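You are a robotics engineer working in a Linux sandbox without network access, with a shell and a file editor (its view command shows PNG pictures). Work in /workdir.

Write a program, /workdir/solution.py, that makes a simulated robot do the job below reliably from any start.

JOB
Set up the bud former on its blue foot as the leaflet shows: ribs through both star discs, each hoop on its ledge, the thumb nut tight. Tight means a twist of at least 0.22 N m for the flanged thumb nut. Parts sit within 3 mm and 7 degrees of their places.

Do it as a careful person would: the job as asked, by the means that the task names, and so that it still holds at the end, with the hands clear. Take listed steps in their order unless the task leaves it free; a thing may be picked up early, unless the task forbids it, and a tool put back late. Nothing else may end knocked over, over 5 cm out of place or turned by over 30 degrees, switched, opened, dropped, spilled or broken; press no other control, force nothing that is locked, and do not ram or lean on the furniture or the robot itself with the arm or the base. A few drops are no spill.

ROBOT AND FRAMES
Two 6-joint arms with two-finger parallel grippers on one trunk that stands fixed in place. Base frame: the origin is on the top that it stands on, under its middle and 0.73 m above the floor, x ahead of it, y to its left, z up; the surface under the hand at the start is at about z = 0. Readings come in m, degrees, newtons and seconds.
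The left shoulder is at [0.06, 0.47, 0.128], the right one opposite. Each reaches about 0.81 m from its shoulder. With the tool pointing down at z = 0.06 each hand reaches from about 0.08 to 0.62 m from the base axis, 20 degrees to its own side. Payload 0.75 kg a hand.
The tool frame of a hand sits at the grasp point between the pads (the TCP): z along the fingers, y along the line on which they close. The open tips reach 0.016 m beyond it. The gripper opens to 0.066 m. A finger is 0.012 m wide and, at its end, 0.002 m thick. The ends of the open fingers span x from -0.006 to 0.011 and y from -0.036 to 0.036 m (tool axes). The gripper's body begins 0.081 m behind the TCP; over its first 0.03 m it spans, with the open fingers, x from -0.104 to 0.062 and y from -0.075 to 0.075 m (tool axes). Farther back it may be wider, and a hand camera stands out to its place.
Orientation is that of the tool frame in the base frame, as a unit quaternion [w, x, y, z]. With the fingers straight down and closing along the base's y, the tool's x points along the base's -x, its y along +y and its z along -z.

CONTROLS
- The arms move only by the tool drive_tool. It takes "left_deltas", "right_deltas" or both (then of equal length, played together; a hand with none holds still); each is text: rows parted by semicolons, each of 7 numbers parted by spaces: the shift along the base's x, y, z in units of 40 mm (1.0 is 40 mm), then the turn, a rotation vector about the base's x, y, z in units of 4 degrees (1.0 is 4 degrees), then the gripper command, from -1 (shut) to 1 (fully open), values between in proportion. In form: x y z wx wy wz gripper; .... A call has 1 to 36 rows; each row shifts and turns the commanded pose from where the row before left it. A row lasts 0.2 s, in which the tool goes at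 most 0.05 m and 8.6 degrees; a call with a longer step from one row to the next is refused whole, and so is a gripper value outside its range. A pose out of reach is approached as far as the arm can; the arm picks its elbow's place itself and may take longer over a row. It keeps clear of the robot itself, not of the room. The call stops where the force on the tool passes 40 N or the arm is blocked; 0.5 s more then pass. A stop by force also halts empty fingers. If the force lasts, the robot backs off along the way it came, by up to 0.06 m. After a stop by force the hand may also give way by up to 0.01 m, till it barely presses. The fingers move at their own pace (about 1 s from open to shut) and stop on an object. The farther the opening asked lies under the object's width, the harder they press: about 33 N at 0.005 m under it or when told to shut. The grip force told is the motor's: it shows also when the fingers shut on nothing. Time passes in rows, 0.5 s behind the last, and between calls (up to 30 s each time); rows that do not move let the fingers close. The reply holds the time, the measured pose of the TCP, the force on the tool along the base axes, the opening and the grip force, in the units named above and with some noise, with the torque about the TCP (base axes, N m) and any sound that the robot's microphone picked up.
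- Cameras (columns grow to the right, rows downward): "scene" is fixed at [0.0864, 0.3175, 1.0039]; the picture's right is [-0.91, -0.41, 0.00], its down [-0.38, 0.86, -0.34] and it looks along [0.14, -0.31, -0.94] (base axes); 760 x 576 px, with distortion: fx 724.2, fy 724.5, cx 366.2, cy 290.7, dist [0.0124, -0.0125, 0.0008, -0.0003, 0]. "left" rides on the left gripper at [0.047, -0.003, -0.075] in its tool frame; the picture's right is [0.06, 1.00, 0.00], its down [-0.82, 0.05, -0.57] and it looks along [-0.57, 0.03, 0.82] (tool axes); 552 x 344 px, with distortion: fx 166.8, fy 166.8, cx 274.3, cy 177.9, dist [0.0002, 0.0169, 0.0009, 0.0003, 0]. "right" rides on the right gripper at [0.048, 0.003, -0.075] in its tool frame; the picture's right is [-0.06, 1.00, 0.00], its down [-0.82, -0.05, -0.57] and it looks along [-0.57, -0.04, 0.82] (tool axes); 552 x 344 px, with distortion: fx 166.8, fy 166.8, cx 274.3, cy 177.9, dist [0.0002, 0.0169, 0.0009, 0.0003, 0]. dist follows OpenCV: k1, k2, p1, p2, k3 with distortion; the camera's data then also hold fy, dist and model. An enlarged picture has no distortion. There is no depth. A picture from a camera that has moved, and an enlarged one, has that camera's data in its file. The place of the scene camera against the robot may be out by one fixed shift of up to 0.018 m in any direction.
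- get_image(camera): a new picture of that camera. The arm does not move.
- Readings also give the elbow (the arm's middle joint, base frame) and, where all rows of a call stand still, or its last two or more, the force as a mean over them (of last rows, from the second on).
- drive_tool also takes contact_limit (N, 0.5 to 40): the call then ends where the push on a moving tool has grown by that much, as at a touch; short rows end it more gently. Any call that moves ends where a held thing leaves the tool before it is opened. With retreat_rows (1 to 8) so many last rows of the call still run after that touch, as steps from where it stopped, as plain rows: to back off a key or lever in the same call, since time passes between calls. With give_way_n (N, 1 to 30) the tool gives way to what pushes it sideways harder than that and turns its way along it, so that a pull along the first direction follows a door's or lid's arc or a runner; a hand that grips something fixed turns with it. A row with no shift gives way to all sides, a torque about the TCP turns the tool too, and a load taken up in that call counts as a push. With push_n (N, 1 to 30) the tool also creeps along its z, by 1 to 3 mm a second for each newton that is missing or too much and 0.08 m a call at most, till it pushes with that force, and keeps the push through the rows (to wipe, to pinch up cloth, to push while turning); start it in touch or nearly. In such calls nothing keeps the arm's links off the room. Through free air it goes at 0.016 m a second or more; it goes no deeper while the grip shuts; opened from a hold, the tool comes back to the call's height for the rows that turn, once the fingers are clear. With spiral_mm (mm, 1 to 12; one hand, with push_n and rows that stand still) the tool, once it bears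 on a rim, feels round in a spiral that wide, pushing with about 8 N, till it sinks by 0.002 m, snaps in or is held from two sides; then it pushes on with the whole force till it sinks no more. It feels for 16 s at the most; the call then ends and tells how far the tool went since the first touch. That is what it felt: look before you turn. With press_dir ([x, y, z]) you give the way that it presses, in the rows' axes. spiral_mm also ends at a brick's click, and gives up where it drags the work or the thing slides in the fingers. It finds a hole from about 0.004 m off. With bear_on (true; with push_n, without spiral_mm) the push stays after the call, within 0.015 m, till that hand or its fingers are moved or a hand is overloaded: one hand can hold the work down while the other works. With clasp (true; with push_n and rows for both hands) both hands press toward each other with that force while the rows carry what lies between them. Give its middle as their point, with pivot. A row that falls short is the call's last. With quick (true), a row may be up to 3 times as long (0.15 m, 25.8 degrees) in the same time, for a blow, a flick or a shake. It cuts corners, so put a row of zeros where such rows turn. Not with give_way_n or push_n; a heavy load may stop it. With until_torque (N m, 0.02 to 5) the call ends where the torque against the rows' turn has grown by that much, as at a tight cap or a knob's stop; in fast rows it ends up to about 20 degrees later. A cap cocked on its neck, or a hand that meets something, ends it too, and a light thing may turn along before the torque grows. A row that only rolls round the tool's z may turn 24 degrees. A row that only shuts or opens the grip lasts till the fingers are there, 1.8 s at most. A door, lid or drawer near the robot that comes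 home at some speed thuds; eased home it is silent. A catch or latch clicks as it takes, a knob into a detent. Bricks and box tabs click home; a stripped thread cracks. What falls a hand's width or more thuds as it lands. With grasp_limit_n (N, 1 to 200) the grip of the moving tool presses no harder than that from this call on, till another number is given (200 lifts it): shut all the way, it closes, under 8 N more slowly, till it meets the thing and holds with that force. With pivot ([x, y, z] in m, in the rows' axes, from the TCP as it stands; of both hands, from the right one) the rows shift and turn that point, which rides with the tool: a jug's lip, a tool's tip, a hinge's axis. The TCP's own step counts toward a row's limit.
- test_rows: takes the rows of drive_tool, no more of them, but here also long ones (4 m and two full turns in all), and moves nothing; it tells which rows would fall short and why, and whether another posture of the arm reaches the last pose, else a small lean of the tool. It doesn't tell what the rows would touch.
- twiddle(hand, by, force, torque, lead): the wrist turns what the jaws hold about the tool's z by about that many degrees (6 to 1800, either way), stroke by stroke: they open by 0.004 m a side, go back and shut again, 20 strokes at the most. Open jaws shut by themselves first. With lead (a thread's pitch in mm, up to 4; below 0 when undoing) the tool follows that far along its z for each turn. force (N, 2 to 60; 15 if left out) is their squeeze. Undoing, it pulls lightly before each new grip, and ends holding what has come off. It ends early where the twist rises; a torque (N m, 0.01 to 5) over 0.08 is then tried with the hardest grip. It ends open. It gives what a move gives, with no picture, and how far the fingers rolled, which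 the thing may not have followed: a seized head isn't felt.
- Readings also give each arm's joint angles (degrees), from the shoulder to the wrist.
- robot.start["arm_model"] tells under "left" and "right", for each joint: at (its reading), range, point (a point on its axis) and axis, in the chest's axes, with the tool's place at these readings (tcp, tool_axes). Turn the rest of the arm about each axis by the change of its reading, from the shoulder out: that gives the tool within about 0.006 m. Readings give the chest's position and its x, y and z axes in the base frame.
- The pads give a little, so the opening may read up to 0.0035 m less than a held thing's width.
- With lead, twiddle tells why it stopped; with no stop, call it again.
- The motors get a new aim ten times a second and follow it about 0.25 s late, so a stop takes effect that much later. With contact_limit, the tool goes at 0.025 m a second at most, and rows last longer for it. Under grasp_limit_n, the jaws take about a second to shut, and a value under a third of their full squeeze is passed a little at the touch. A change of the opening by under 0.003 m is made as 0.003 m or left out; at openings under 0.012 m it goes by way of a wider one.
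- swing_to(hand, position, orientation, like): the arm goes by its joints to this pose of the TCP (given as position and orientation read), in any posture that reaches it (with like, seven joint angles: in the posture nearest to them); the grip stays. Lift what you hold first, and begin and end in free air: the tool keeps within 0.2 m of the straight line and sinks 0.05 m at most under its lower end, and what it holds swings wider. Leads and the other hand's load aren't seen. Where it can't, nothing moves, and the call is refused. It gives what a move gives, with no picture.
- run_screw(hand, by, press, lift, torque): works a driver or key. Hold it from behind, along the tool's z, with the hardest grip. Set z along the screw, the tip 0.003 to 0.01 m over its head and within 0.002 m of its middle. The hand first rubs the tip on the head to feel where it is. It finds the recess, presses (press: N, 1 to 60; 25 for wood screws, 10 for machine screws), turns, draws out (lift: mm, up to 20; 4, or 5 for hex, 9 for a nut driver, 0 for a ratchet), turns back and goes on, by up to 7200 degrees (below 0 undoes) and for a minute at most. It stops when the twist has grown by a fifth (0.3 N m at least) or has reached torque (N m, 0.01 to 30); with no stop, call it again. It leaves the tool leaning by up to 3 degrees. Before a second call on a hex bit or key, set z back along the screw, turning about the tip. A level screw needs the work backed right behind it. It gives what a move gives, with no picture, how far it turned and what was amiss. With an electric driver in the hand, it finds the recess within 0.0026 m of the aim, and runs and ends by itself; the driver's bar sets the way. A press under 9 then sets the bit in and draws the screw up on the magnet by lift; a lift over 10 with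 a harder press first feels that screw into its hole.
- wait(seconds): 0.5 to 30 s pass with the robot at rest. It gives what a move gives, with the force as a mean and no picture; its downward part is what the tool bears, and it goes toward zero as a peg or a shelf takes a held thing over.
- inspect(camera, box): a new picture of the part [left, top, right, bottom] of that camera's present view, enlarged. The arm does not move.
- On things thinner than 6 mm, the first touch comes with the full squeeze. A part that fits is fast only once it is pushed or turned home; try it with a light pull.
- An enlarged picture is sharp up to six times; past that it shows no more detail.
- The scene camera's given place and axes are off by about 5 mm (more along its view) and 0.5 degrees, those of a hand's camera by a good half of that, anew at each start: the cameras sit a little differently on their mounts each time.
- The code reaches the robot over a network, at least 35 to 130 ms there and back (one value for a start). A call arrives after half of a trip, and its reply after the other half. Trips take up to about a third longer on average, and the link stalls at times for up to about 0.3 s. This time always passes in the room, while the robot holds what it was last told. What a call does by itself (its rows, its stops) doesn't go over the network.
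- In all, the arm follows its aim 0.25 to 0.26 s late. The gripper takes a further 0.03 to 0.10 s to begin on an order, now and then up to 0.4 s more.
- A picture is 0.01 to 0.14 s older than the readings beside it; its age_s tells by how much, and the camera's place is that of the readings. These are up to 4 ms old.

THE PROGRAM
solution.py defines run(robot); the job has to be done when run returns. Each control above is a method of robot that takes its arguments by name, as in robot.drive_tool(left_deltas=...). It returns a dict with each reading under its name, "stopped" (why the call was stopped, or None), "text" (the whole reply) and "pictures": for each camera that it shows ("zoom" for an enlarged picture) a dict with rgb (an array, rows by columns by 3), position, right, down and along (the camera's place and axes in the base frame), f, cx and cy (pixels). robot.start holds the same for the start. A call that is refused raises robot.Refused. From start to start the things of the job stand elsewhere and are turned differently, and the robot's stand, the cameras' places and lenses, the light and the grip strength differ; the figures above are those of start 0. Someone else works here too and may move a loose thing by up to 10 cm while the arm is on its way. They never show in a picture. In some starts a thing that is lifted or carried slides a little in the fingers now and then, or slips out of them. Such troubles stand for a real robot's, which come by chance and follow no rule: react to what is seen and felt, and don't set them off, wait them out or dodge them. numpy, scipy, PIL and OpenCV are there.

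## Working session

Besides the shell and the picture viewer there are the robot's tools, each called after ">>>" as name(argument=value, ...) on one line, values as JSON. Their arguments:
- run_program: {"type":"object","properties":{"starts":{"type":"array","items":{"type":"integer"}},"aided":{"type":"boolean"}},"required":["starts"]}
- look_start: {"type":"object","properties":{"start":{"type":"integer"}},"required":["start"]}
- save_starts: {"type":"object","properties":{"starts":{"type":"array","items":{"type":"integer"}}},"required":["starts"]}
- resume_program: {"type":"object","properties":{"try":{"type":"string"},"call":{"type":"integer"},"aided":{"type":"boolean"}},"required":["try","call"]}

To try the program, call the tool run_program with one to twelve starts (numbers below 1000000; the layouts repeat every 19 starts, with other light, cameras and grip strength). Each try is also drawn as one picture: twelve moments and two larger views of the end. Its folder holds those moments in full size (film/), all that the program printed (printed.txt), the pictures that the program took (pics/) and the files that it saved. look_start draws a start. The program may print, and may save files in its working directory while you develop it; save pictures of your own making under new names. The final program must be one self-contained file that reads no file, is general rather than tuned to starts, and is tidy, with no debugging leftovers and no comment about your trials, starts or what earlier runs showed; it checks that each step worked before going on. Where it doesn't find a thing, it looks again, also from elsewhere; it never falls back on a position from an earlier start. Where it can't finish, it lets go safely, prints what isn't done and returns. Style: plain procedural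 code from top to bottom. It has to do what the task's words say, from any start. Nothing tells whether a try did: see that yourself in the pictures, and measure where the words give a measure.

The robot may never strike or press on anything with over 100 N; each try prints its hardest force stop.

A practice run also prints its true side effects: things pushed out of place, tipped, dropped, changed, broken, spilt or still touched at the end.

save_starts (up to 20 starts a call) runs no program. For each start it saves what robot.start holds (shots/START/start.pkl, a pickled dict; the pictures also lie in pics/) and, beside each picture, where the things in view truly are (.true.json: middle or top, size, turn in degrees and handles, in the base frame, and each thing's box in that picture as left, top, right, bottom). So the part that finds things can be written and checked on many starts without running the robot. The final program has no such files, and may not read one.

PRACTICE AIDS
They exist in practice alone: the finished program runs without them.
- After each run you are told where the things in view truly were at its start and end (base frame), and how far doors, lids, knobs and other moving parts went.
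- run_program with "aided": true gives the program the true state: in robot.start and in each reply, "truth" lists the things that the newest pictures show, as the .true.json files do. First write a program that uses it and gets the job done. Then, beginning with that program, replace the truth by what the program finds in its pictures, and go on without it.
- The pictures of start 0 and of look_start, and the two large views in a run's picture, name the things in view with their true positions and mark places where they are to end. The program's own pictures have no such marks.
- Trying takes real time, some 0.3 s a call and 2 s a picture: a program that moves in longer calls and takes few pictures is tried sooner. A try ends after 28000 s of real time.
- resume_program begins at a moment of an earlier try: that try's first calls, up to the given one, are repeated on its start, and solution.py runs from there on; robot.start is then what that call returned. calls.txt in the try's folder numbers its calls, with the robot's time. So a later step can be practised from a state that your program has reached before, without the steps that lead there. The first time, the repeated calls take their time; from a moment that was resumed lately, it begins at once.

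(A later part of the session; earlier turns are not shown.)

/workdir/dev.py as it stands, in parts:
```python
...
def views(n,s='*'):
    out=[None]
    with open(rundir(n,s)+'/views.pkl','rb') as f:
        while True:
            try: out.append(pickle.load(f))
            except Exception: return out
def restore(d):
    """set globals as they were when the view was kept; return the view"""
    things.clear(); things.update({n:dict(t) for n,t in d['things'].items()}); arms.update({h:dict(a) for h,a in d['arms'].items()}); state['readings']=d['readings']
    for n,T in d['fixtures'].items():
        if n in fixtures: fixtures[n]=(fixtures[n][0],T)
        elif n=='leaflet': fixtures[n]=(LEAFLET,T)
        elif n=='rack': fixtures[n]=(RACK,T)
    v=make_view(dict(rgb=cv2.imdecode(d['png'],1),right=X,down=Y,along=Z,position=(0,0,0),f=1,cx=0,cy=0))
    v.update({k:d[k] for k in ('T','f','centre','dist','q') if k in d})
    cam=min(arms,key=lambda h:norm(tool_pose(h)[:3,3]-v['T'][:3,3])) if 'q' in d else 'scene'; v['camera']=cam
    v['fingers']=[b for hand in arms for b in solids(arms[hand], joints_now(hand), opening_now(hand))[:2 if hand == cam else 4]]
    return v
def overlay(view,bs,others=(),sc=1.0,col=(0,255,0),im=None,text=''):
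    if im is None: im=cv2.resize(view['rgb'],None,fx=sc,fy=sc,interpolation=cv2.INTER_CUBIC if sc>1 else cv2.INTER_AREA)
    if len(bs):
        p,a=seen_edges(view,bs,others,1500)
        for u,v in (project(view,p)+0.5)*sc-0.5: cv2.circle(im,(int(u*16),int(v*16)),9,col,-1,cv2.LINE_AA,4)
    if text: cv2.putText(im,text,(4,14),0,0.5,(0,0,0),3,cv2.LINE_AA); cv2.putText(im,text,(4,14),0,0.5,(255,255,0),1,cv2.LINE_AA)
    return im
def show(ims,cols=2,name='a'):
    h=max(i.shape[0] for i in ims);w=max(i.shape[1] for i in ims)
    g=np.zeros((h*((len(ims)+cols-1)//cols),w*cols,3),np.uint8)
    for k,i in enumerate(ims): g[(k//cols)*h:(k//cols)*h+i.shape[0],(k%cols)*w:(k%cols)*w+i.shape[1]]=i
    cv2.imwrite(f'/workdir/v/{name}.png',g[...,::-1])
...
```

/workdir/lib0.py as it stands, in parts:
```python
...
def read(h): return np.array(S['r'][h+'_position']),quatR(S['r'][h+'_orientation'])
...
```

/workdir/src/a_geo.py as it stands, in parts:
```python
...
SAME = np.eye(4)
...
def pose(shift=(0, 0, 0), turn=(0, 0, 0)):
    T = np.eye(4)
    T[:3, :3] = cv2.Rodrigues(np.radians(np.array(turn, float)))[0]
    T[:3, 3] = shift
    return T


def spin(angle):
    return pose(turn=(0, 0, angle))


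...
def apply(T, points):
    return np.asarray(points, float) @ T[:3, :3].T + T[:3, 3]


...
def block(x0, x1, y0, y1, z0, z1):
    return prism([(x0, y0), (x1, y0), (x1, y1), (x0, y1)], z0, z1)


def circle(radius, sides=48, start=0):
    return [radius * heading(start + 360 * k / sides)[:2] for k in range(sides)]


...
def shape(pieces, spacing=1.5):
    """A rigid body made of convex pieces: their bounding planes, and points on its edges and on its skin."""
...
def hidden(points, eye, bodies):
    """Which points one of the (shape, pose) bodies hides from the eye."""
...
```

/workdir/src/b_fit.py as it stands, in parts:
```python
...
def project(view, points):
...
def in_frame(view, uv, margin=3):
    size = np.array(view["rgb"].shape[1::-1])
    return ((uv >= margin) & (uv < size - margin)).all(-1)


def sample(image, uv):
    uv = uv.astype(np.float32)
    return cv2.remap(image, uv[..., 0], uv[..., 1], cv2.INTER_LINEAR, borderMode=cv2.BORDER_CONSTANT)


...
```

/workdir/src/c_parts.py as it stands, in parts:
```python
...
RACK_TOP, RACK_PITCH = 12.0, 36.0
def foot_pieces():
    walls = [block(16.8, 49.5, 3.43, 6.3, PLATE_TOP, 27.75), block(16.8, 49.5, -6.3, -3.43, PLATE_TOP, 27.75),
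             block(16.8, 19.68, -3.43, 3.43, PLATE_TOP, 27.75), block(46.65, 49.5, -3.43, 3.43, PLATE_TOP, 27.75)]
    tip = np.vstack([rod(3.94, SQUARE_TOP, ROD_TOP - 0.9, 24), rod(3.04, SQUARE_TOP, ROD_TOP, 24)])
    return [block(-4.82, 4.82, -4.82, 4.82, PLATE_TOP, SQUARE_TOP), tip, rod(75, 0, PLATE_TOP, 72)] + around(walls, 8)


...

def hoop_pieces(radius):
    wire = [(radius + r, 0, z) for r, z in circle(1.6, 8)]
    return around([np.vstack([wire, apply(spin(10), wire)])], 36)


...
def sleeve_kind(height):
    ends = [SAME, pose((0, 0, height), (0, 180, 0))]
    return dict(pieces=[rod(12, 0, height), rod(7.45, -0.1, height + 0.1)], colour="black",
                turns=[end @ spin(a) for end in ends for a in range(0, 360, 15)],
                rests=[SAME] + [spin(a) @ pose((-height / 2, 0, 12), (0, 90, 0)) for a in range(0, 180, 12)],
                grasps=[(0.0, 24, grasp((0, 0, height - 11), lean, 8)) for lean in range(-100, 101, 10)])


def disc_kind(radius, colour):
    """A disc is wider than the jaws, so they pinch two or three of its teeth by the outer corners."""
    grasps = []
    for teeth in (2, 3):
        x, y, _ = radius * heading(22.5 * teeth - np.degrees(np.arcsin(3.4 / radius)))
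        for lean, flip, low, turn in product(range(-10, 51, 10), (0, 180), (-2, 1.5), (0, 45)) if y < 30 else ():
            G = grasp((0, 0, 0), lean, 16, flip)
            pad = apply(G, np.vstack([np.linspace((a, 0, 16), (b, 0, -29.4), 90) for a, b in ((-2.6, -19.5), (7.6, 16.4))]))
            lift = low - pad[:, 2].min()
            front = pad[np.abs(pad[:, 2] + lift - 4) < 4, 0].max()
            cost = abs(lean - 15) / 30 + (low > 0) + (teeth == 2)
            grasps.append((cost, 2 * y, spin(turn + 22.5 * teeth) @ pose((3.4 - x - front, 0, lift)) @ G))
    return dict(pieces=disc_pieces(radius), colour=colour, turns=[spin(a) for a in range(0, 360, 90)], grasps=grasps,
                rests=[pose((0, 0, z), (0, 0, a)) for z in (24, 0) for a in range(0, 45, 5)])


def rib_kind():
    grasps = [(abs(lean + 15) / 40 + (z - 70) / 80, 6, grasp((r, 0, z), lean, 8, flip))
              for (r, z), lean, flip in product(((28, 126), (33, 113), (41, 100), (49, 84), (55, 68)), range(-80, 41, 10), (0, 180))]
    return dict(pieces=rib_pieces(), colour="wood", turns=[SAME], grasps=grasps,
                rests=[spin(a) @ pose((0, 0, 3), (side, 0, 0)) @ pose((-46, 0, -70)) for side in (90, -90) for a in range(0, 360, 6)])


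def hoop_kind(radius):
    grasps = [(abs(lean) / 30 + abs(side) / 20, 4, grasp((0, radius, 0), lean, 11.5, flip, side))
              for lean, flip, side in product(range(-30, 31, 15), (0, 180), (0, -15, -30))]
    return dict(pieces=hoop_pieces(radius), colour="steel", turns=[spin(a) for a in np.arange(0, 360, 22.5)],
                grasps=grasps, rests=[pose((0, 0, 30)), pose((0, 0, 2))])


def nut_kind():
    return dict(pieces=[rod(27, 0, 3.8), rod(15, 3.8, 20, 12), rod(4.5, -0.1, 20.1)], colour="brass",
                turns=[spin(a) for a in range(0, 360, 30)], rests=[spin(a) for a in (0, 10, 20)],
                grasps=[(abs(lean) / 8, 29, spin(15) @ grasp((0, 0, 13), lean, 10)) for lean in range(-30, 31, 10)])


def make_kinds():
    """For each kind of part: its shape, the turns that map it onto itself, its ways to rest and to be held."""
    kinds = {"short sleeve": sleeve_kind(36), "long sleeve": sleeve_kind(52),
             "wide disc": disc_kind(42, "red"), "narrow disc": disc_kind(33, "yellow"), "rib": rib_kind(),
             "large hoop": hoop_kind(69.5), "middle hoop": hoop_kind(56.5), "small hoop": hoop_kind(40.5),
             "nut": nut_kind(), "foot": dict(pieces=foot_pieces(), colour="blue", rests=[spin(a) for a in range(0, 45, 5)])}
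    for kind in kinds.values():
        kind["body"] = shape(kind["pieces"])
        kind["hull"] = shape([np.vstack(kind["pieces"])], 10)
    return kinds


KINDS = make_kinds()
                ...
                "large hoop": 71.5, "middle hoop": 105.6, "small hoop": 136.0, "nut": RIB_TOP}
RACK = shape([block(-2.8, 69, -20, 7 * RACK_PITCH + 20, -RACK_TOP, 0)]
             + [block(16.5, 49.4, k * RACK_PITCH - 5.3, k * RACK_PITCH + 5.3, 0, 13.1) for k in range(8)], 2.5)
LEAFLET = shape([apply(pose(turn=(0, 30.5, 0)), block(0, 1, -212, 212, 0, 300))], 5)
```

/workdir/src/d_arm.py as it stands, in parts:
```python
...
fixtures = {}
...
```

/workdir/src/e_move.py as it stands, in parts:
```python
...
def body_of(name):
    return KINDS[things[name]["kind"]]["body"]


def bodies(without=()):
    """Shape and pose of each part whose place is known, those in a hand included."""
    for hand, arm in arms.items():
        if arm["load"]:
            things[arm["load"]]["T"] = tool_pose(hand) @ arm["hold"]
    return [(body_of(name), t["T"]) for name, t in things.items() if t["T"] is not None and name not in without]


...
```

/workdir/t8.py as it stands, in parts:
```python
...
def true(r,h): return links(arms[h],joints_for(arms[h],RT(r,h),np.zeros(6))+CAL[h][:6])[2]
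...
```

>>> run_program(starts=[0,4,7,10,12,3])

```text
start 0: the program ran to its end; ended at 136 s after 46 calls; force stops 0; side effects: none; picture: runs/010_start0/film.png
truly, at the start (base frame, m): plywood rib middle [0.228, 0.115, 0.082], turned -93.0 degrees; plywood rib middle [0.264, 0.113, 0.082], turned -93.0 degrees; plywood rib middle [0.3, 0.112, 0.082], turned -93.0 degrees; plywood rib middle [0.336, 0.11, 0.082], turned -93.0 degrees; plywood rib middle [0.372, 0.108, 0.082], turned -93.0 degrees; plywood rib middle [0.408, 0.107, 0.082], turned -93.0 degrees; plywood rib middle [0.444, 0.105, 0.082], turned -93.0 degrees; plywood rib middle [0.48, 0.103, 0.082], turned -93.0 degrees; short sleeve middle [0.127, 0.013, 0.018], turned 45.0 degrees; wide star disc middle [0.259, 0.253, 0.028], turned -162.0 degrees; long sleeve middle [0.144, 0.294, 0.026], turned -108.0 degrees; narrow star disc middle [0.454, 0.316, 0.028], turned -162.0 degrees; large former hoop middle [0.192, -0.232, 0.03], turned 176.0 degrees; middle former hoop middle [0.35, -0.244, 0.03], turned 176.0 degrees; small former hoop middle [0.192, -0.232, 0.03], turned 176.0 degrees; flanged thumb nut middle [0.458, 0.016, 0.01], turned 96.0 degrees
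truly, at the end (base frame, m): plywood rib middle [0.228, 0.115, 0.082], turned -93.0 degrees; plywood rib middle [0.264, 0.113, 0.082], turned -93.0 degrees; plywood rib middle [0.3, 0.112, 0.082], turned -93.0 degrees; plywood rib middle [0.336, 0.11, 0.082], turned -93.0 degrees; plywood rib middle [0.372, 0.108, 0.082], turned -93.0 degrees; plywood rib middle [0.408, 0.107, 0.082], turned -93.0 degrees; plywood rib middle [0.444, 0.105, 0.082], turned -93.0 degrees; plywood rib middle [0.48, 0.103, 0.082], turned -93.0 degrees; short sleeve middle [0.127, 0.013, 0.018], turned 45.0 degrees; wide star disc middle [0.259, 0.253, 0.028], turned -162.0 degrees; long sleeve middle [0.144, 0.294, 0.026], turned -108.0 degrees; narrow star disc middle [0.454, 0.316, 0.028], turned -162.0 degrees; large former hoop middle [0.192, -0.232, 0.03], turned 176.0 degrees; middle former hoop middle [0.35, -0.244, 0.03], turned 176.0 degrees; small former hoop middle [0.192, -0.232, 0.03], turned 176.0 degrees; flanged thumb nut middle [0.458, 0.016, 0.01], turned 96.0 degrees

start 4: the program ran to its end; ended at 12 s after 3 calls; force stops 0; side effects: none; picture: runs/010_start4/film.png
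truly, at the start (base frame, m): plywood rib middle [0.19, 0.157, 0.082], turned -94.0 degrees; plywood rib middle [0.226, 0.155, 0.082], turned -94.0 degrees; plywood rib middle [0.262, 0.152, 0.082], turned -94.0 degrees; plywood rib middle [0.298, 0.15, 0.082], turned -94.0 degrees; plywood rib middle [0.334, 0.148, 0.082], turned -94.0 degrees; plywood rib middle [0.37, 0.146, 0.082], turned -94.0 degrees; plywood rib middle [0.406, 0.143, 0.082], turned -94.0 degrees; plywood rib middle [0.441, 0.141, 0.082], turned -94.0 degrees; short sleeve middle [0.335, 0.347, 0.018], turned 29.0 degrees; wide star disc middle [0.227, 0.277, 0.028], turned -171.0 degrees; long sleeve middle [0.384, 0.39, 0.026], turned 33.0 degrees; narrow star disc middle [0.429, 0.31, 0.028], turned -171.0 degrees; large former hoop middle [0.182, -0.162, 0.03], turned -174.0 degrees; middle former hoop middle [0.339, -0.146, 0.03], turned -174.0 degrees; small former hoop middle [0.182, -0.162, 0.03], turned -174.0 degrees; flanged thumb nut middle [0.451, 0.067, 0.01], turned -171.0 degrees
truly, at the end (base frame, m): plywood rib middle [0.19, 0.157, 0.082], turned -94.0 degrees; plywood rib middle [0.226, 0.155, 0.082], turned -94.0 degrees; plywood rib middle [0.262, 0.152, 0.082], turned -94.0 degrees; plywood rib middle [0.298, 0.15, 0.082], turned -94.0 degrees; plywood rib middle [0.334, 0.148, 0.082], turned -94.0 degrees; plywood rib middle [0.37, 0.146, 0.082], turned -94.0 degrees; plywood rib middle [0.406, 0.143, 0.082], turned -94.0 degrees; plywood rib middle [0.441, 0.141, 0.082], turned -94.0 degrees; short sleeve middle [0.335, 0.347, 0.018], turned 29.0 degrees; wide star disc middle [0.227, 0.277, 0.028], turned -171.0 degrees; long sleeve middle [0.384, 0.39,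 0.026], turned 33.0 degrees; narrow star disc middle [0.429, 0.31, 0.028], turned -171.0 degrees; large former hoop middle [0.182, -0.162, 0.03], turned -174.0 degrees; middle former hoop middle [0.339, -0.146, 0.03], turned -174.0 degrees; small former hoop middle [0.182, -0.162, 0.03], turned -174.0 degrees; flanged thumb nut middle [0.451, 0.067, 0.01], turned -171.0 degrees
Traceback (most recent call last):
  File "solution.py", line 846, in run
    calibrate_hand(hand)
    ~~~~~~~~~~~~~~^^^^^^
  File "solution.py", line 755, in calibrate_hand
    travel(hand, vantage(hand, F[:3, 3] + 50 * Z, 290, turn, tilt, roll))
                               ~^^^^^^^
TypeError: 'NoneType' object is not subscriptable

start 7: the program ran to its end; ended at 134 s after 46 calls; force stops 0; side effects: none; picture: runs/010_start7/film.png
truly, at the start (base frame, m): plywood rib middle [0.227, 0.096, 0.082], turned -81.0 degrees; plywood rib middle [0.263, 0.102, 0.082], turned -81.0 degrees; plywood rib middle [0.298, 0.107, 0.082], turned -81.0 degrees; plywood rib middle [0.334, 0.112, 0.082], turned -81.0 degrees; plywood rib middle [0.369, 0.118, 0.082], turned -81.0 degrees; plywood rib middle [0.405, 0.123, 0.082], turned -81.0 degrees; plywood rib middle [0.44, 0.129, 0.082], turned -81.0 degrees; plywood rib middle [0.476, 0.134, 0.082], turned -81.0 degrees; short sleeve middle [0.339, 0.307, 0.012], turned 4.0 degrees; wide star disc middle [0.22, 0.245, 0.028], turned 180.0 degrees; long sleeve middle [0.267, 0.316, 0.026], turned 174.0 degrees; narrow star disc middle [0.425, 0.245, 0.028], turned 180.0 degrees; large former hoop middle [0.147, -0.196, 0.03], turned 179.0 degrees; middle former hoop middle [0.305, -0.199, 0.03], turned 179.0 degrees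; small former hoop middle [0.147, -0.196, 0.03], turned 179.0 degrees; flanged thumb nut middle [0.192, -0.056, 0.01], turned -159.0 degrees
truly, at the end (base frame, m): plywood rib middle [0.227, 0.096, 0.082], turned -81.0 degrees; plywood rib middle [0.263, 0.102, 0.082], turned -81.0 degrees; plywood rib middle [0.298, 0.107, 0.082], turned -81.0 degrees; plywood rib middle [0.334, 0.112, 0.082], turned -81.0 degrees; plywood rib middle [0.369, 0.118, 0.082], turned -81.0 degrees; plywood rib middle [0.405, 0.123, 0.082], turned -81.0 degrees; plywood rib middle [0.44, 0.129, 0.082], turned -81.0 degrees; plywood rib middle [0.476, 0.134, 0.082], turned -81.0 degrees; short sleeve middle [0.339, 0.307, 0.012], turned 4.0 degrees; wide star disc middle [0.22, 0.245, 0.028], turned 180.0 degrees; long sleeve middle [0.267, 0.316, 0.026], turned 174.0 degrees; narrow star disc middle [0.425, 0.245, 0.028], turned 180.0 degrees; large former hoop middle [0.147, -0.196, 0.03], turned 179.0 degrees; middle former hoop middle [0.305, -0.199, 0.03], turned 179.0 degrees; small former hoop middle [0.147, -0.196, 0.03], turned 179.0 degrees; flanged thumb nut middle [0.192, -0.056, 0.01], turned -159.0 degrees

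start 10: the program ran to its end; ended at 130 s after 46 calls; force stops 0; side effects: none; picture: runs/010_start10/film.png
truly, at the start (base frame, m): plywood rib middle [0.284, 0.158, 0.082], turned -92.0 degrees; plywood rib middle [0.32, 0.157, 0.082], turned -92.0 degrees; plywood rib middle [0.356, 0.155, 0.082], turned -92.0 degrees; plywood rib middle [0.392, 0.154, 0.082], turned -92.0 degrees; plywood rib middle [0.428, 0.153, 0.082], turned -92.0 degrees; plywood rib middle [0.464, 0.151, 0.082], turned -92.0 degrees; plywood rib middle [0.5, 0.15, 0.082], turned -92.0 degrees; plywood rib middle [0.536, 0.149, 0.082], turned -92.0 degrees; short sleeve middle [0.39, 0.364, 0.018], turned 94.0 degrees; wide star disc middle [0.29, 0.318, 0.028], turned 177.0 degrees; long sleeve middle [0.227, 0.107, 0.026], turned -56.0 degrees; narrow star disc middle [0.495, 0.307, 0.028], turned 177.0 degrees; large former hoop middle [0.32, -0.175, 0.03], turned -177.0 degrees; middle former hoop middle [0.478, -0.166, 0.03], turned -177.0 degrees; small former hoop middle [0.32, -0.175, 0.03], turned -177.0 degrees; flanged thumb nut middle [0.095, 0.12, 0.01], turned -14.0 degrees
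truly, at the end (base frame, m): plywood rib middle [0.284, 0.158, 0.082], turned -92.0 degrees; plywood rib middle [0.32, 0.157, 0.082], turned -92.0 degrees; plywood rib middle [0.356, 0.155, 0.082], turned -92.0 degrees; plywood rib middle [0.392, 0.154, 0.082], turned -92.0 degrees; plywood rib middle [0.428, 0.153, 0.082], turned -92.0 degrees; plywood rib middle [0.464, 0.151, 0.082], turned -92.0 degrees; plywood rib middle [0.5, 0.15, 0.082], turned -92.0 degrees; plywood rib middle [0.536, 0.149, 0.082], turned -92.0 degrees; short sleeve middle [0.39, 0.364, 0.018], turned 94.0 degrees; wide star disc middle [0.29, 0.318, 0.028], turned 177.0 degrees; long sleeve middle [0.227, 0.107, 0.026], turned -56.0 degrees; narrow star disc middle [0.495, 0.307, 0.028], turned 177.0 degrees; large former hoop middle [0.32, -0.175, 0.03], turned -177.0 degrees; middle former hoop middle [0.478, -0.166, 0.03], turned -177.0 degrees; small former hoop middle [0.32, -0.175, 0.03], turned -177.0 degrees; flanged thumb nut middle [0.095, 0.12, 0.01], turned -14.0 degrees

start 12: the program ran to its end; ended at 133 s after 46 calls; force stops 0; side effects: none; picture: runs/010_start12/film.png
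truly, at the start (base frame, m): plywood rib middle [0.176, 0.2, 0.082], turned -90.0 degrees; plywood rib middle [0.212, 0.2, 0.082], turned -90.0 degrees; plywood rib middle [0.248, 0.2, 0.082], turned -90.0 degrees; plywood rib middle [0.284, 0.201, 0.082], turned -90.0 degrees; plywood rib middle [0.32, 0.201, 0.082], turned -90.0 degrees; plywood rib middle [0.356, 0.201, 0.082], turned -90.0 degrees; plywood rib middle [0.392, 0.201, 0.082], turned -90.0 degrees; plywood rib middle [0.428, 0.201, 0.082], turned -90.0 degrees; short sleeve middle [0.35, 0.413, 0.018], turned 90.0 degrees; wide star disc middle [0.237, 0.325, 0.028], turned -176.0 degrees; long sleeve middle [0.434, 0.44, 0.026], turned 100.0 degrees; narrow star disc middle [0.441, 0.341, 0.028], turned -176.0 degrees; large former hoop middle [0.207, -0.141, 0.03], turned -177.0 degrees; middle former hoop middle [0.365, -0.133, 0.03], turned -177.0 degrees; small former hoop middle [0.207, -0.141, 0.03], turned -177.0 degrees; flanged thumb nut middle [0.074, 0.298, 0.01], turned 180.0 degrees
truly, at the end (base frame, m): plywood rib middle [0.176, 0.2, 0.082], turned -90.0 degrees; plywood rib middle [0.212, 0.2, 0.082], turned -90.0 degrees; plywood rib middle [0.248, 0.2, 0.082], turned -90.0 degrees; plywood rib middle [0.284, 0.201, 0.082], turned -90.0 degrees; plywood rib middle [0.32, 0.201, 0.082], turned -90.0 degrees; plywood rib middle [0.356, 0.201, 0.082], turned -90.0 degrees; plywood rib middle [0.392, 0.201, 0.082], turned -90.0 degrees; plywood rib middle [0.428, 0.201, 0.082], turned -90.0 degrees; short sleeve middle [0.35, 0.413, 0.018], turned 90.0 degrees; wide star disc middle [0.237, 0.325, 0.028], turned -176.0 degrees; long sleeve middle [0.434, 0.44, 0.026], turned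 100.0 degrees; narrow star disc middle [0.441, 0.341, 0.028], turned -176.0 degrees; large former hoop middle [0.207, -0.141, 0.03], turned -177.0 degrees; middle former hoop middle [0.365, -0.133, 0.03], turned -177.0 degrees; small former hoop middle [0.207, -0.141, 0.03], turned -177.0 degrees; flanged thumb nut middle [0.074, 0.298, 0.01], turned 180.0 degrees

start 3: the program ran to its end; ended at 131 s after 46 calls; force stops 0; side effects: none; picture: runs/010_start3/film.png
truly, at the start (base frame, m): plywood rib middle [0.12, 0.088, 0.082], turned -82.0 degrees; plywood rib middle [0.156, 0.094, 0.082], turned -82.0 degrees; plywood rib middle [0.192, 0.099, 0.082], turned -82.0 degrees; plywood rib middle [0.227, 0.104, 0.082], turned -82.0 degrees; plywood rib middle [0.263, 0.109, 0.082], turned -82.0 degrees; plywood rib middle [0.299, 0.114, 0.082], turned -82.0 degrees; plywood rib middle [0.334, 0.12, 0.082], turned -82.0 degrees; plywood rib middle [0.37, 0.125, 0.082], turned -82.0 degrees; short sleeve middle [0.528, -0.013, 0.018], turned -43.0 degrees; wide star disc middle [0.317, 0.247, 0.028], turned -175.0 degrees; long sleeve middle [0.238, 0.325, 0.026], turned -77.0 degrees; narrow star disc middle [0.521, 0.265, 0.028], turned -175.0 degrees; large former hoop middle [0.334, -0.205, 0.03], turned -177.0 degrees; middle former hoop middle [0.492, -0.197, 0.03], turned -177.0 degrees; small former hoop middle [0.334, -0.205, 0.03], turned -177.0 degrees; flanged thumb nut middle [0.191, -0.149, 0.01], turned -19.0 degrees
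truly, at the end (base frame, m): plywood rib middle [0.12, 0.088, 0.082], turned -82.0 degrees; plywood rib middle [0.156, 0.094, 0.082], turned -82.0 degrees; plywood rib middle [0.192, 0.099, 0.082], turned -82.0 degrees; plywood rib middle [0.227, 0.104, 0.082], turned -82.0 degrees; plywood rib middle [0.263, 0.109, 0.082], turned -82.0 degrees; plywood rib middle [0.299, 0.114, 0.082], turned -82.0 degrees; plywood rib middle [0.334, 0.12, 0.082], turned -82.0 degrees; plywood rib middle [0.37, 0.125, 0.082], turned -82.0 degrees; short sleeve middle [0.528, -0.013, 0.018], turned -43.0 degrees; wide star disc middle [0.317, 0.247, 0.028], turned -175.0 degrees; long sleeve middle [0.238, 0.325, 0.026], turned -77.0 degrees; narrow star disc middle [0.521, 0.265, 0.028], turned -175.0 degrees; large former hoop middle [0.334, -0.205, 0.03], turned -177.0 degrees; middle former hoop middle [0.492, -0.197, 0.03], turned -177.0 degrees; small former hoop middle [0.334, -0.205, 0.03], turned -177.0 degrees; flanged thumb nut middle [0.191, -0.149, 0.01], turned -19.0 degrees
```

```bash
cd /workdir && cat runs/010_start0/log.txt | cut -c1-230 | head -34; for s in 4 7 10 12 3; do grep -E 'foot|cal left 12|cal right 6|no ' runs/010_start$s/log.txt | cut -c1-230; done; cat > sv.py <<'E'
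from dev import *
# sv.py run start cols scale idx...   (overlay of known things; idx with 'n' suffix: none)
n,s,cols,sc=int(sys.argv[1]),sys.argv[2],int(sys.argv[3]),float(sys.argv[4]); V=views(n,s); ims=[]
for a in sys.argv[5:]:
    d=V[int(a.rstrip('n'))]; v=restore(d)
    if 'name' in d['info'] and 'T' in d['info']:
        nm=d['info']['name']; bs=[(body_of(nm),d['info']['T'])]; oth=bodies([nm])
    else: bs=bodies(); oth=[]
    ims.append(overlay(v,[] if a.endswith('n') else bs,oth+v['fingers'],sc=sc*552/v['rgb'].shape[1],text=a+' '+d['tag']))
show(ims,cols)
E
python3 sv.py 10 0 3 0.9 1n 8n 9n 10n 11n 18n 19n 20n 21n
```

```text
   0.0    1 leaflet [521.58  36.94   4.9 ] 0.83
  12.1   15 pic 1 scene
  12.1   16 foot [315.46 -35.31   0.  ] 0.97 [314.46 -36.84  -0.2 ] [ 0.09 -0.26 -0.64] 0.87
  19.0   26 pic 2 cal ('share', 0.93)
  19.0   26 cal right 1 [324.8  -32.8   -0.01] [-0.01 -0.    0.   -0.02  0.02  0.  ] [ 1.35 -0.02  0.02 -2.97 -0.74  0.47  0.13  0.16  0.24  0.02 -0.01  0.   -0.    0.    0.    0.01]
  25.0   33 pic 3 cal ('share', 0.94)
  25.0   34 cal right 2 [327.49 -35.53  -0.08] [ 0.   -0.05  0.1  -0.12 -0.05  0.01] [ 0.72  0.19 -0.12 -3.06 -0.84 -0.09  2.48  1.14  0.34  0.07 -0.08 -0.    0.02 -0.02 -0.01  0.01]
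  30.7   41 pic 4 cal ('share', 0.92)
  30.7   41 cal right 3 [328.33 -36.39   0.27] [-0.28 -0.12 -0.12  0.06  0.12  0.1 ] [ 0.29  0.3  -0.01 -2.89 -1.01 -0.72  2.63  1.76 -0.78  0.42 -0.15 -0.01 -0.   -0.02  0.37 -0.15]
  35.6   46 pic 5 cal ('share', 0.93)
  35.6   47 cal right 4 [329.43 -36.64  -0.13] [ 0.16 -0.06 -0.06 -0.11 -0.02 -0.07] [ 0.19  0.23  0.06 -2.88 -1.12 -0.46  2.89  2.04 -0.93  0.31 -0.15 -0.    0.08 -0.01  0.36 -0.02]
  40.6   52 pic 6 cal ('share', 0.91)
  40.6   52 cal right 5 [329.12 -36.33  -0.24] [-0.08  0.17  0.09 -0.06  0.25  0.06] [ 0.18  0.29  0.02 -2.8  -1.1  -0.32  2.95  2.75 -1.05  0.41 -0.2  -0.    0.08 -0.    0.28 -0.1 ]
  46.7   59 pic 7 cal ('share', 0.93)
  46.7   59 cal right 6 [330.21 -35.65  -0.27] [ 0.07  0.09 -0.02 -0.1   0.33 -0.01] [ 0.14  0.47 -0.17 -2.77 -1.03 -0.32  2.92  2.27 -1.04  0.43 -0.24 -0.    0.06 -0.04  0.13  0.04]
  52.4   65 pic 8 survey
  56.8   69 pic 9 survey
  61.1   75 pic 10 survey
  65.3   80 pic 11 survey
  77.9   92 pic 12 cal ('share', 0.89)
  77.9   92 cal left 7 [326.77 -33.28   0.23] [ 0.06 -0.09 -0.01 -0.31 -0.17  0.03] [ 1.07  0.52 -0.64 -1.77 -0.2   2.58 -1.8   0.51 -1.22  0.02  0.11  0.02  0.04 -0.1  -0.   -0.  ]
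  84.2   99 pic 13 cal ('share', 0.89)
  84.2   99 cal left 8 [321.69 -30.39   0.83] [-0.08  0.03  0.11  0.03 -0.   -0.04] [ 0.76 -0.08 -0.05 -1.87 -0.04  1.63 -1.45 -1.28 -0.01  0.08  0.06  0.02 -0.   -0.01  0.   -0.05]
  90.6  105 pic 14 cal ('share', 0.91)
  90.6  105 cal left 9 [324.22 -31.56   0.42] [ 0.08 -0.2  -0.13 -0.21 -0.09  0.  ] [ 1.    0.2  -0.2  -1.86 -0.14  2.33 -2.09 -0.25 -1.39  0.03  0.15  0.02 -0.07 -0.02 -0.11  0.17]
  95.9  111 pic 15 cal ('share', 0.88)
  95.9  111 cal left 10 [324.2  -31.54   0.42] [-0.04 -0.16 -0.09 -0.07 -0.01 -0.04] [ 1.01  0.21 -0.19 -1.85 -0.16  2.32 -2.04 -0.28 -1.51  0.02  0.16  0.02 -0.08 -0.02 -0.1   0.18]
 100.6  115 pic 16 cal ('share', 0.91)
 100.6  116 cal left 11 [324.35 -31.38   0.35] [ 0.05  0.38  0.34  0.11  0.03 -0.05] [ 1.02  0.1  -0.09 -1.87 -0.21  2.4  -2.24 -0.06 -1.08 -0.01  0.16  0.02 -0.07 -0.01 -0.14  0.18]
 106.5  121 pic 17 cal ('share', 0.89)
 106.5  121 cal left 12 [323.78 -30.9    0.4 ] [-0.17 -0.3  -0.51 -0.24  0.08 -0.01] [ 1.   -0.03  0.08 -1.93 -0.32  2.32 -2.24 -0.16 -1.17 -0.08  0.22  0.02 -0.14  0.03 -0.07 -0.  ]
 112.6  126 pic 18 survey
 119.9  132 pic 19 survey
 126.3  138 pic 20 survey
  12.2   16 foot [315.  37.   0.] 0.22 [302.96  30.53  -0.15] [ 0.   -0.04  0.06] 0.74
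  12.8   17 foot [318. -12.   0.] 1.0 [319.53 -10.49   1.44] [ 0.38 -0.24  0.1 ] 0.89
  46.8   61 cal right 6 [326.82 -34.42  -0.48] [-0.17 -0.02  0.27  0.01  0.06 -0.01] [ 0.21  0.34 -0.48 -2.25 -0.17  1.35  3.23  2.97 -2.52  0.31  0.27  0.01  0.06 -0.07  0.16  0.07]
 105.3  123 cal left 12 [322.32 -31.31   0.01] [ 0.05  0.21  0.33 -0.03  0.02 -0.04] [ 0.09  0.27 -0.29  0.19 -0.04 -4.13  1.73 -0.82 -0.65  0.2   0.25 -0.04 -0.05 -0.06 -0.02 -0.02]
  11.4   14 foot [358.2  21.6   0. ] 0.99 [357.15  23.39   1.01] [ 0.02 -0.04  0.17] 0.88
  44.2   51 cal right 6 [382.36   8.14  -1.34] [ 0.2   0.2  -0.39  0.16 -0.35  0.04] [ 0.32 -0.05 -0.16 -5.05 -0.05 -2.08  1.56  2.38  3.21 -0.35  0.05 -0.02  0.15 -0.04  0.32  0.31]
 101.8  109 cal left 12 [363.98  21.26   0.45] [ 0.13  0.24  0.35  0.05 -0.08  0.02] [-0.29 -0.25  0.34  1.62  1.48 -2.11  1.14 -1.25 -2.28  0.28  0.06 -0.02 -0.03  0.06  0.09  0.19]
  11.8   15 foot [320.33  79.     0.  ] 1.0 [320.82  81.33  -0.26] [0.23 0.17 0.13] 0.91
  46.5   61 cal right 6 [312.43  75.06   0.66] [-0.03  0.07 -0.08  0.01  0.03  0.01] [-0.09  0.08 -0.15  2.19  0.67 -2.39  0.04  1.73 -2.83 -0.15  0.02 -0.02  0.05 -0.01 -0.01  0.13]
 104.9  125 cal left 12 [319.66  70.97   0.13] [-0.04  0.01  0.06  0.05  0.05  0.04] [ 0.8  -0.13  0.14 -1.75  0.57  2.76  2.01 -0.13 -0.47 -0.04 -0.    0.03  0.07  0.02 -0.02 -0.14]
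  12.5   16 foot [379.   -38.33   0.  ] 1.0 [379.33 -36.14   0.71] [-0.07 -0.07  0.4 ] 0.9
  45.1   59 cal right 6 [371.73 -27.22   0.12] [ 0.15 -0.1  -0.04  0.03 -0.21  0.05] [-0.09 -0.2   0.08  1.16 -1.53 -2.79  0.49 -1.99  2.78 -0.07  0.16 -0.03  0.08  0.   -0.    0.03]
 102.5  123 cal left 12 [372.14 -27.81   0.19] [ 0.1  -0.18 -0.27  0.32  0.01 -0.01] [ 0.51 -0.08 -0.25 -1.05  0.53 -0.81  2.18  0.15 -2.65  0.63  0.12 -0.01  0.02 -0.02  0.21  0.02]
```

View /workdir/v/a.png

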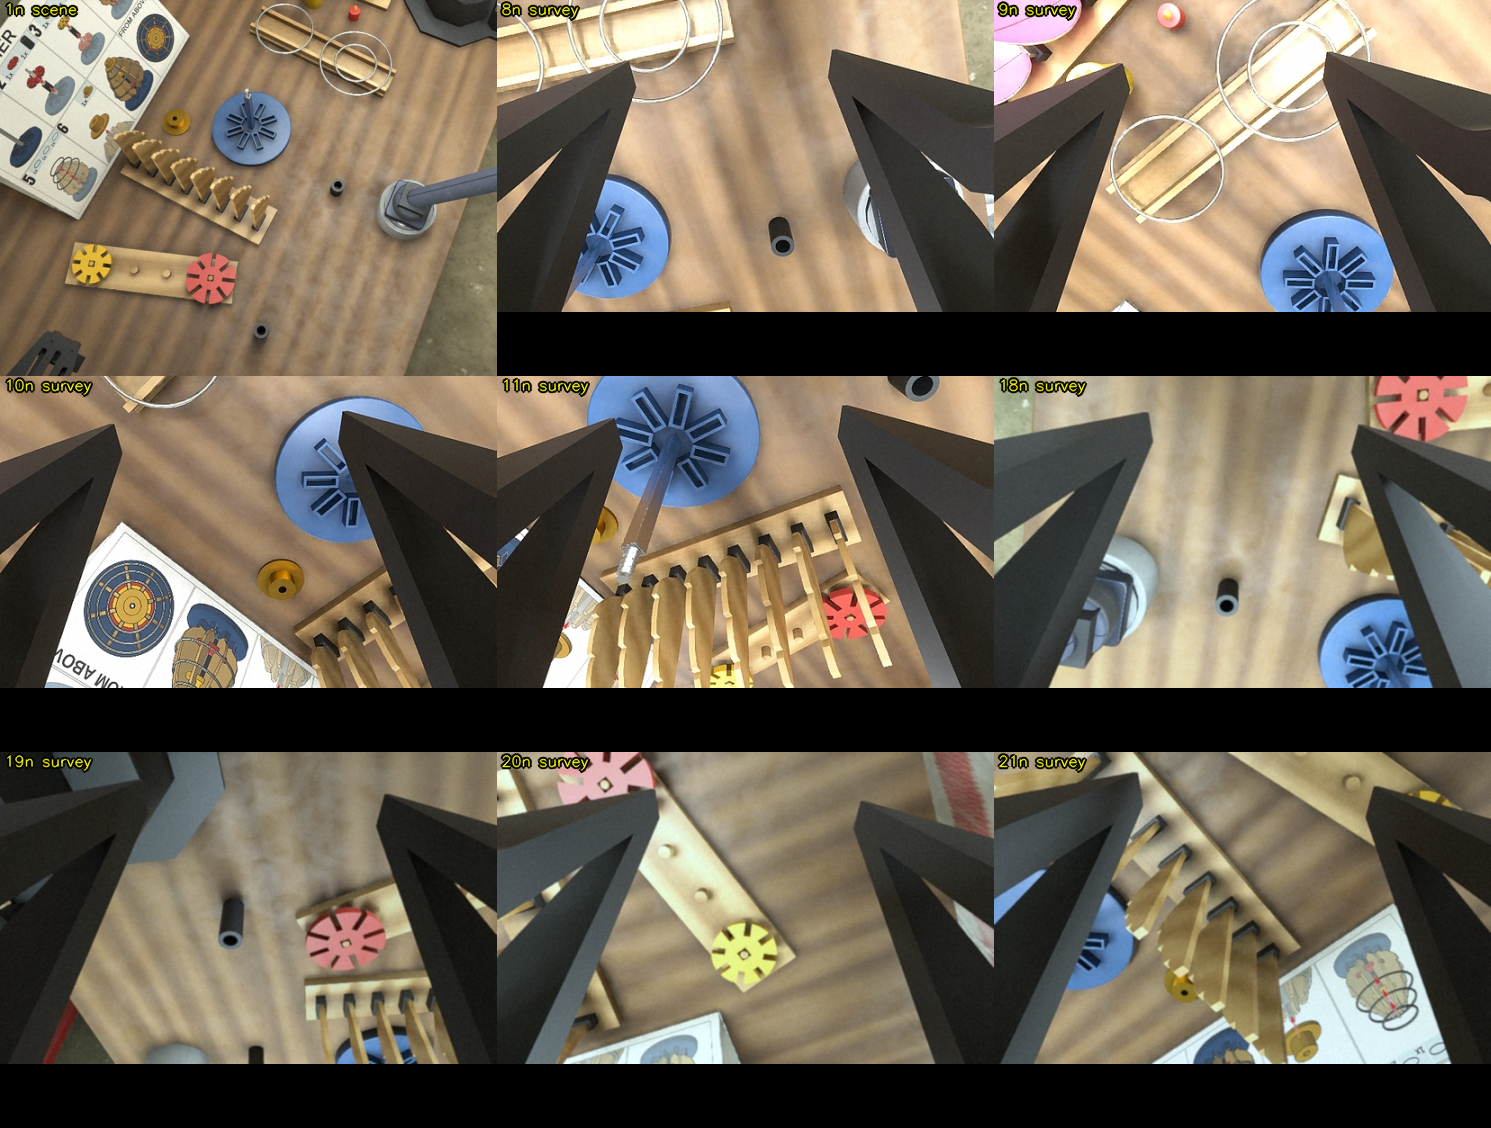

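```bash
cd /workdir && python3 - <<'E'
from dev import *
ims=[]
for s in (4,7,12,3):
    d=views(10,s)[1]; v=restore(d); ims.append(overlay(v,[],text=str(s),sc=0.95))
show(ims,2)
E
```

```text
(no output)
```

View /workdir/v/a.png

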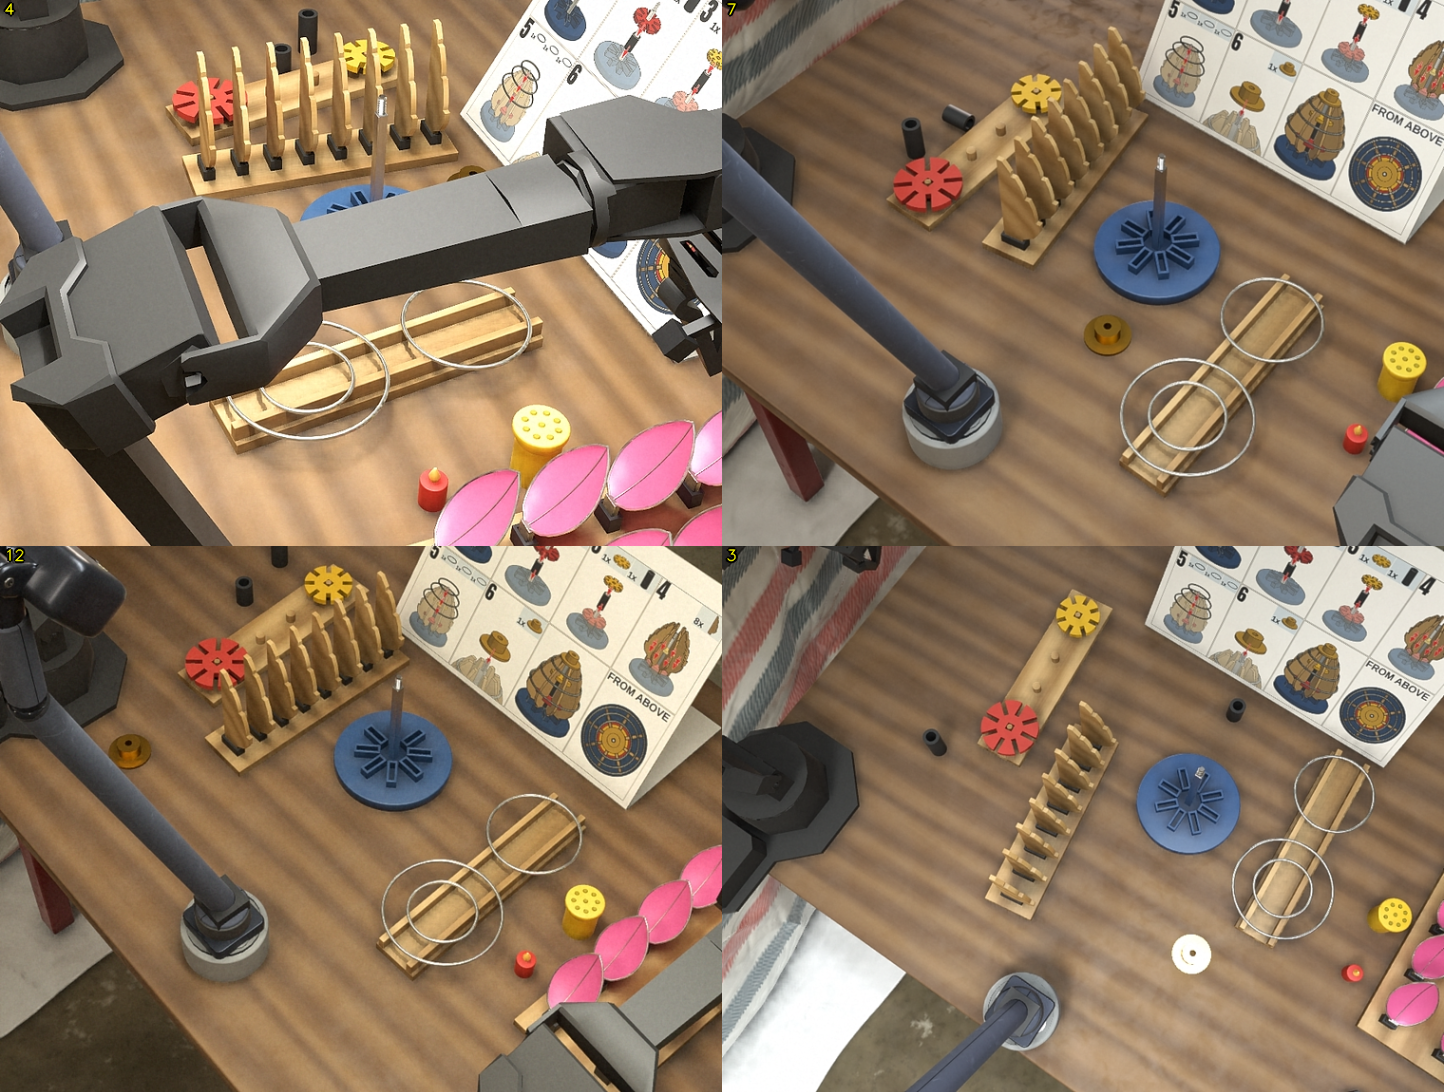

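```bash
cd /workdir && python3 - <<'E'
s=open('src/c_parts.py').read()
s=s.replace('''rests=[SAME] + [spin(a) @ pose((-height / 2, 0, 12), (0, 90, 0)) for a in range(0, 180, 12)],''',
'''rests={height: [SAME], 12: [spin(a) @ pose((-height / 2, 0, 12), (0, 90, 0)) for a in range(0, 180, 12)]},''')
s=s.replace('''rests=[pose((0, 0, z), (0, 0, a)) for z in (24, 0) for a in range(0, 45, 5)])''','''rests={z + 8: [pose((0, 0, z), (0, 0, a)) for a in range(0, 45, 5)] for z in (24, 0)})''')
s=s.replace('''rests=[spin(a) @ pose((0, 0, 3), (side, 0, 0)) @ pose((-46, 0, -70)) for side in (90, -90) for a in range(0, 360, 6)])''',
'''rests={6: [spin(a) @ pose((0, 0, 3), (side, 0, 0)) @ pose((-46, 0, -70)) for side in (90, -90) for a in range(0, 360, 5)]})''')
s=s.replace("rests=[pose((0, 0, 30)), pose((0, 0, 2))])","rests={z: [pose((0, 0, z))] for z in (30, 2)})")
s=s.replace("rests=[spin(a) for a in (0, 10, 20)],","rests={4: [spin(a) for a in (0, 10, 20)]},")
s=s.replace('''"nut": nut_kind(), "foot": dict(pieces=foot_pieces(), colour="blue", rests=[spin(a) for a in range(0, 45, 5)])}''',
'''"nut": nut_kind(), "foot": dict(pieces=foot_pieces()), "rack": dict(pieces=rack_pieces())}''')
s=s.replace('''def hoop_pieces''','''def rack_pieces():
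    """The board and sockets that the ribs come in, with the first rib's frame at the origin."""
    sockets = [block(16.5, 49.4, k * RACK_PITCH - 5.3, k * RACK_PITCH + 5.3, 0, 13.1) for k in range(8)]
    return [block(-2.8, 69, -20, 7 * RACK_PITCH + 20, -RACK_TOP, 0)] + sockets


def hoop_pieces''')
i=s.index('RACK = shape'); j=s.index('LEAFLET =')
s=s[:i]+s[j:]
open('src/c_parts.py','w').write(s)
s=open('dev.py').read().replace("        elif n=='rack': fixtures[n]=(RACK,T)\n","")
s+='''
NAMES={'short sleeve':'short sleeve','long sleeve':'long sleeve','wide star disc':'wide disc','narrow star disc':'narrow disc','large former hoop':'large hoop','middle former hoop':'middle hoop','small former hoop':'small hoop','flanged thumb nut':'nut'}
def truth(s):
    """true poses of layout s"""
    out={}; ribs={}
    for f in glob.glob(f'/workdir/shots/{s%19}/pics/*.true.json'):
        for t in json.load(open(f))['things']:
            c=np.array(t['centre'])*1000
            if t['name']=='plywood rib': ribs[round(c[0])]=(c,t['yaw']); continue
            n=NAMES[t['name']]; H=KINDS[n]['body']['middle'][2]
            out[n]=pose(c,(0,0,t['yaw']))@(pose(turn=(0,90,0)) if 'sleeve' in n and c[2]<13 else SAME)@pose((0,0,-H))
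            if 'sleeve' in n and c[2]<13: out[n]=pose(c,(0,0,-8))@spin(90+0)@pose(turn=(0,90,0))@pose((0,0,-H)) 
    c,yaw=ribs[min(ribs)]; out['rack']=R=pose(c,(0,0,yaw))@pose((-46,0,-70))
    for k in range(8): out[f'rib {k+1}']=R@pose((0,36*k,0))
    return out
'''
open('dev.py','w').write(s)
E
cat > t14.py <<'E'
from dev import *
# colour statistics of the parts at their true places
for s in (0,7,10,12,3):
    V=views(10,s); TR=truth(s); st={}
    for d in V[1:]:
        if d['tag'] not in('survey','cal'): continue
        v=restore(d); al=[(KINDS['rib' if n[:3]=='rib' else n]['body'],T) for n,T in TR.items()]+v['fingers']
        if 'q' in d and d['tag']=='cal': continue
        for n,T in TR.items():
            if 'rib' in n and n!='rib 1' or n=='rack': continue
            b=KINDS['rib' if n[:3]=='rib' else n]['body']; P=apply(T,b['skin'][::3]); uv=project(v,P); k=in_frame(v,uv); 
            if k.mean()<0.9: continue
            vis=~hidden(P,v['T'][:3,3],al)
            if vis.mean()<0.2: continue
            c=np.median(sample(v['rgb'],uv[vis][None])[0],0)
            ring=apply(T,b['middle'])*(1,1,0)+np.array([(x,y,0) for r in(20,50) for x,y in circle(b['radius']+r,24)]); ok=in_frame(v,project(v,ring))&~hidden(ring,v['T'][:3,3],al)
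            t=np.median(sample(v['rgb'],project(v,ring[ok])[None])[0],0)
            st.setdefault(n,[]).append('%s/%s'%(c.astype(int).tolist(),t.astype(int).tolist()))
    for n in ('short sleeve','long sleeve','wide disc','narrow disc','nut','middle hoop','rib 1'): print(s,n,' '.join(st.get(n,[])[:3]).replace(', ',','))
E
python3 t14.py
```

```text
0 short sleeve [118,115,99]/[175,147,116] [80,82,75]/[200,186,159]
0 long sleeve [48,49,48]/[156,148,126]
0 wide disc [223,114,99]/[192,149,104] [201,130,123]/[156,144,122]
0 narrow disc [218,218,128]/[154,141,110]
0 nut [139,104,29]/[144,118,93] [175,138,72]/[150,138,117] [141,121,41]/[145,135,107]
0 middle hoop [203,171,135]/[215,187,148]
0 rib 1 [190,149,109]/[157,133,110] [162,141,89]/[161,155,127] [160,143,94]/[133,121,101]
7 short sleeve [147,118,88]/[209,168,106] [89,81,73]/[165,129,97]
7 long sleeve [128,98,72]/[221,144,101] [67,58,49]/[176,137,104] [79,66,55]/[164,127,95]
7 wide disc [251,142,123]/[192,152,115]
7 narrow disc [242,210,103]/[159,120,88] [243,220,91]/[168,124,87]
7 nut [207,161,61]/[185,153,119] [250,199,79]/[218,175,133]
7 middle hoop [193,165,126]/[216,182,148] [169,150,118]/[179,152,117]
7 rib 1 [167,124,86]/[142,123,102] [219,163,93]/[199,158,122]
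10 short sleeve [84,83,75]/[166,137,98]
10 long sleeve [169,132,91]/[169,133,93] [101,92,83]/[178,150,113] [92,84,65]/[170,140,105]
10 wide disc [192,120,90]/[185,146,97] [197,123,106]/[159,133,99] [194,140,124]/[169,140,103]
10 narrow disc [206,203,129]/[152,124,87]
10 nut [214,213,169]/[178,151,118] [166,131,42]/[180,150,113]
10 middle hoop [186,151,102]/[179,142,100]
10 rib 1 [190,133,96]/[166,132,93]
12 short sleeve [48,42,32]/[111,90,65] [81,85,68]/[131,105,75]
12 long sleeve [47,43,34]/[119,95,63]
12 wide disc [239,101,75]/[212,127,77] [204,115,99]/[140,120,89]
12 narrow disc [225,195,72]/[131,105,73] [140,109,33]/[81,62,41]
12 nut [169,137,48]/[150,128,93]
12 middle hoop [152,117,80]/[165,129,85]
12 rib 1 [141,109,59]/[151,126,88]
3 short sleeve [58,53,45]/[149,124,95] [45,46,44]/[158,131,98]
3 long sleeve [82,81,72]/[171,140,105] [62,57,55]/[177,152,124]
3 wide disc [237,110,96]/[174,142,105] [213,123,107]/[185,157,125]
3 narrow disc [237,228,151]/[197,182,152] [232,214,93]/[152,126,95]
3 nut [244,240,154]/[194,168,134]
3 middle hoop [137,119,93]/[146,120,93]
3 rib 1 
```

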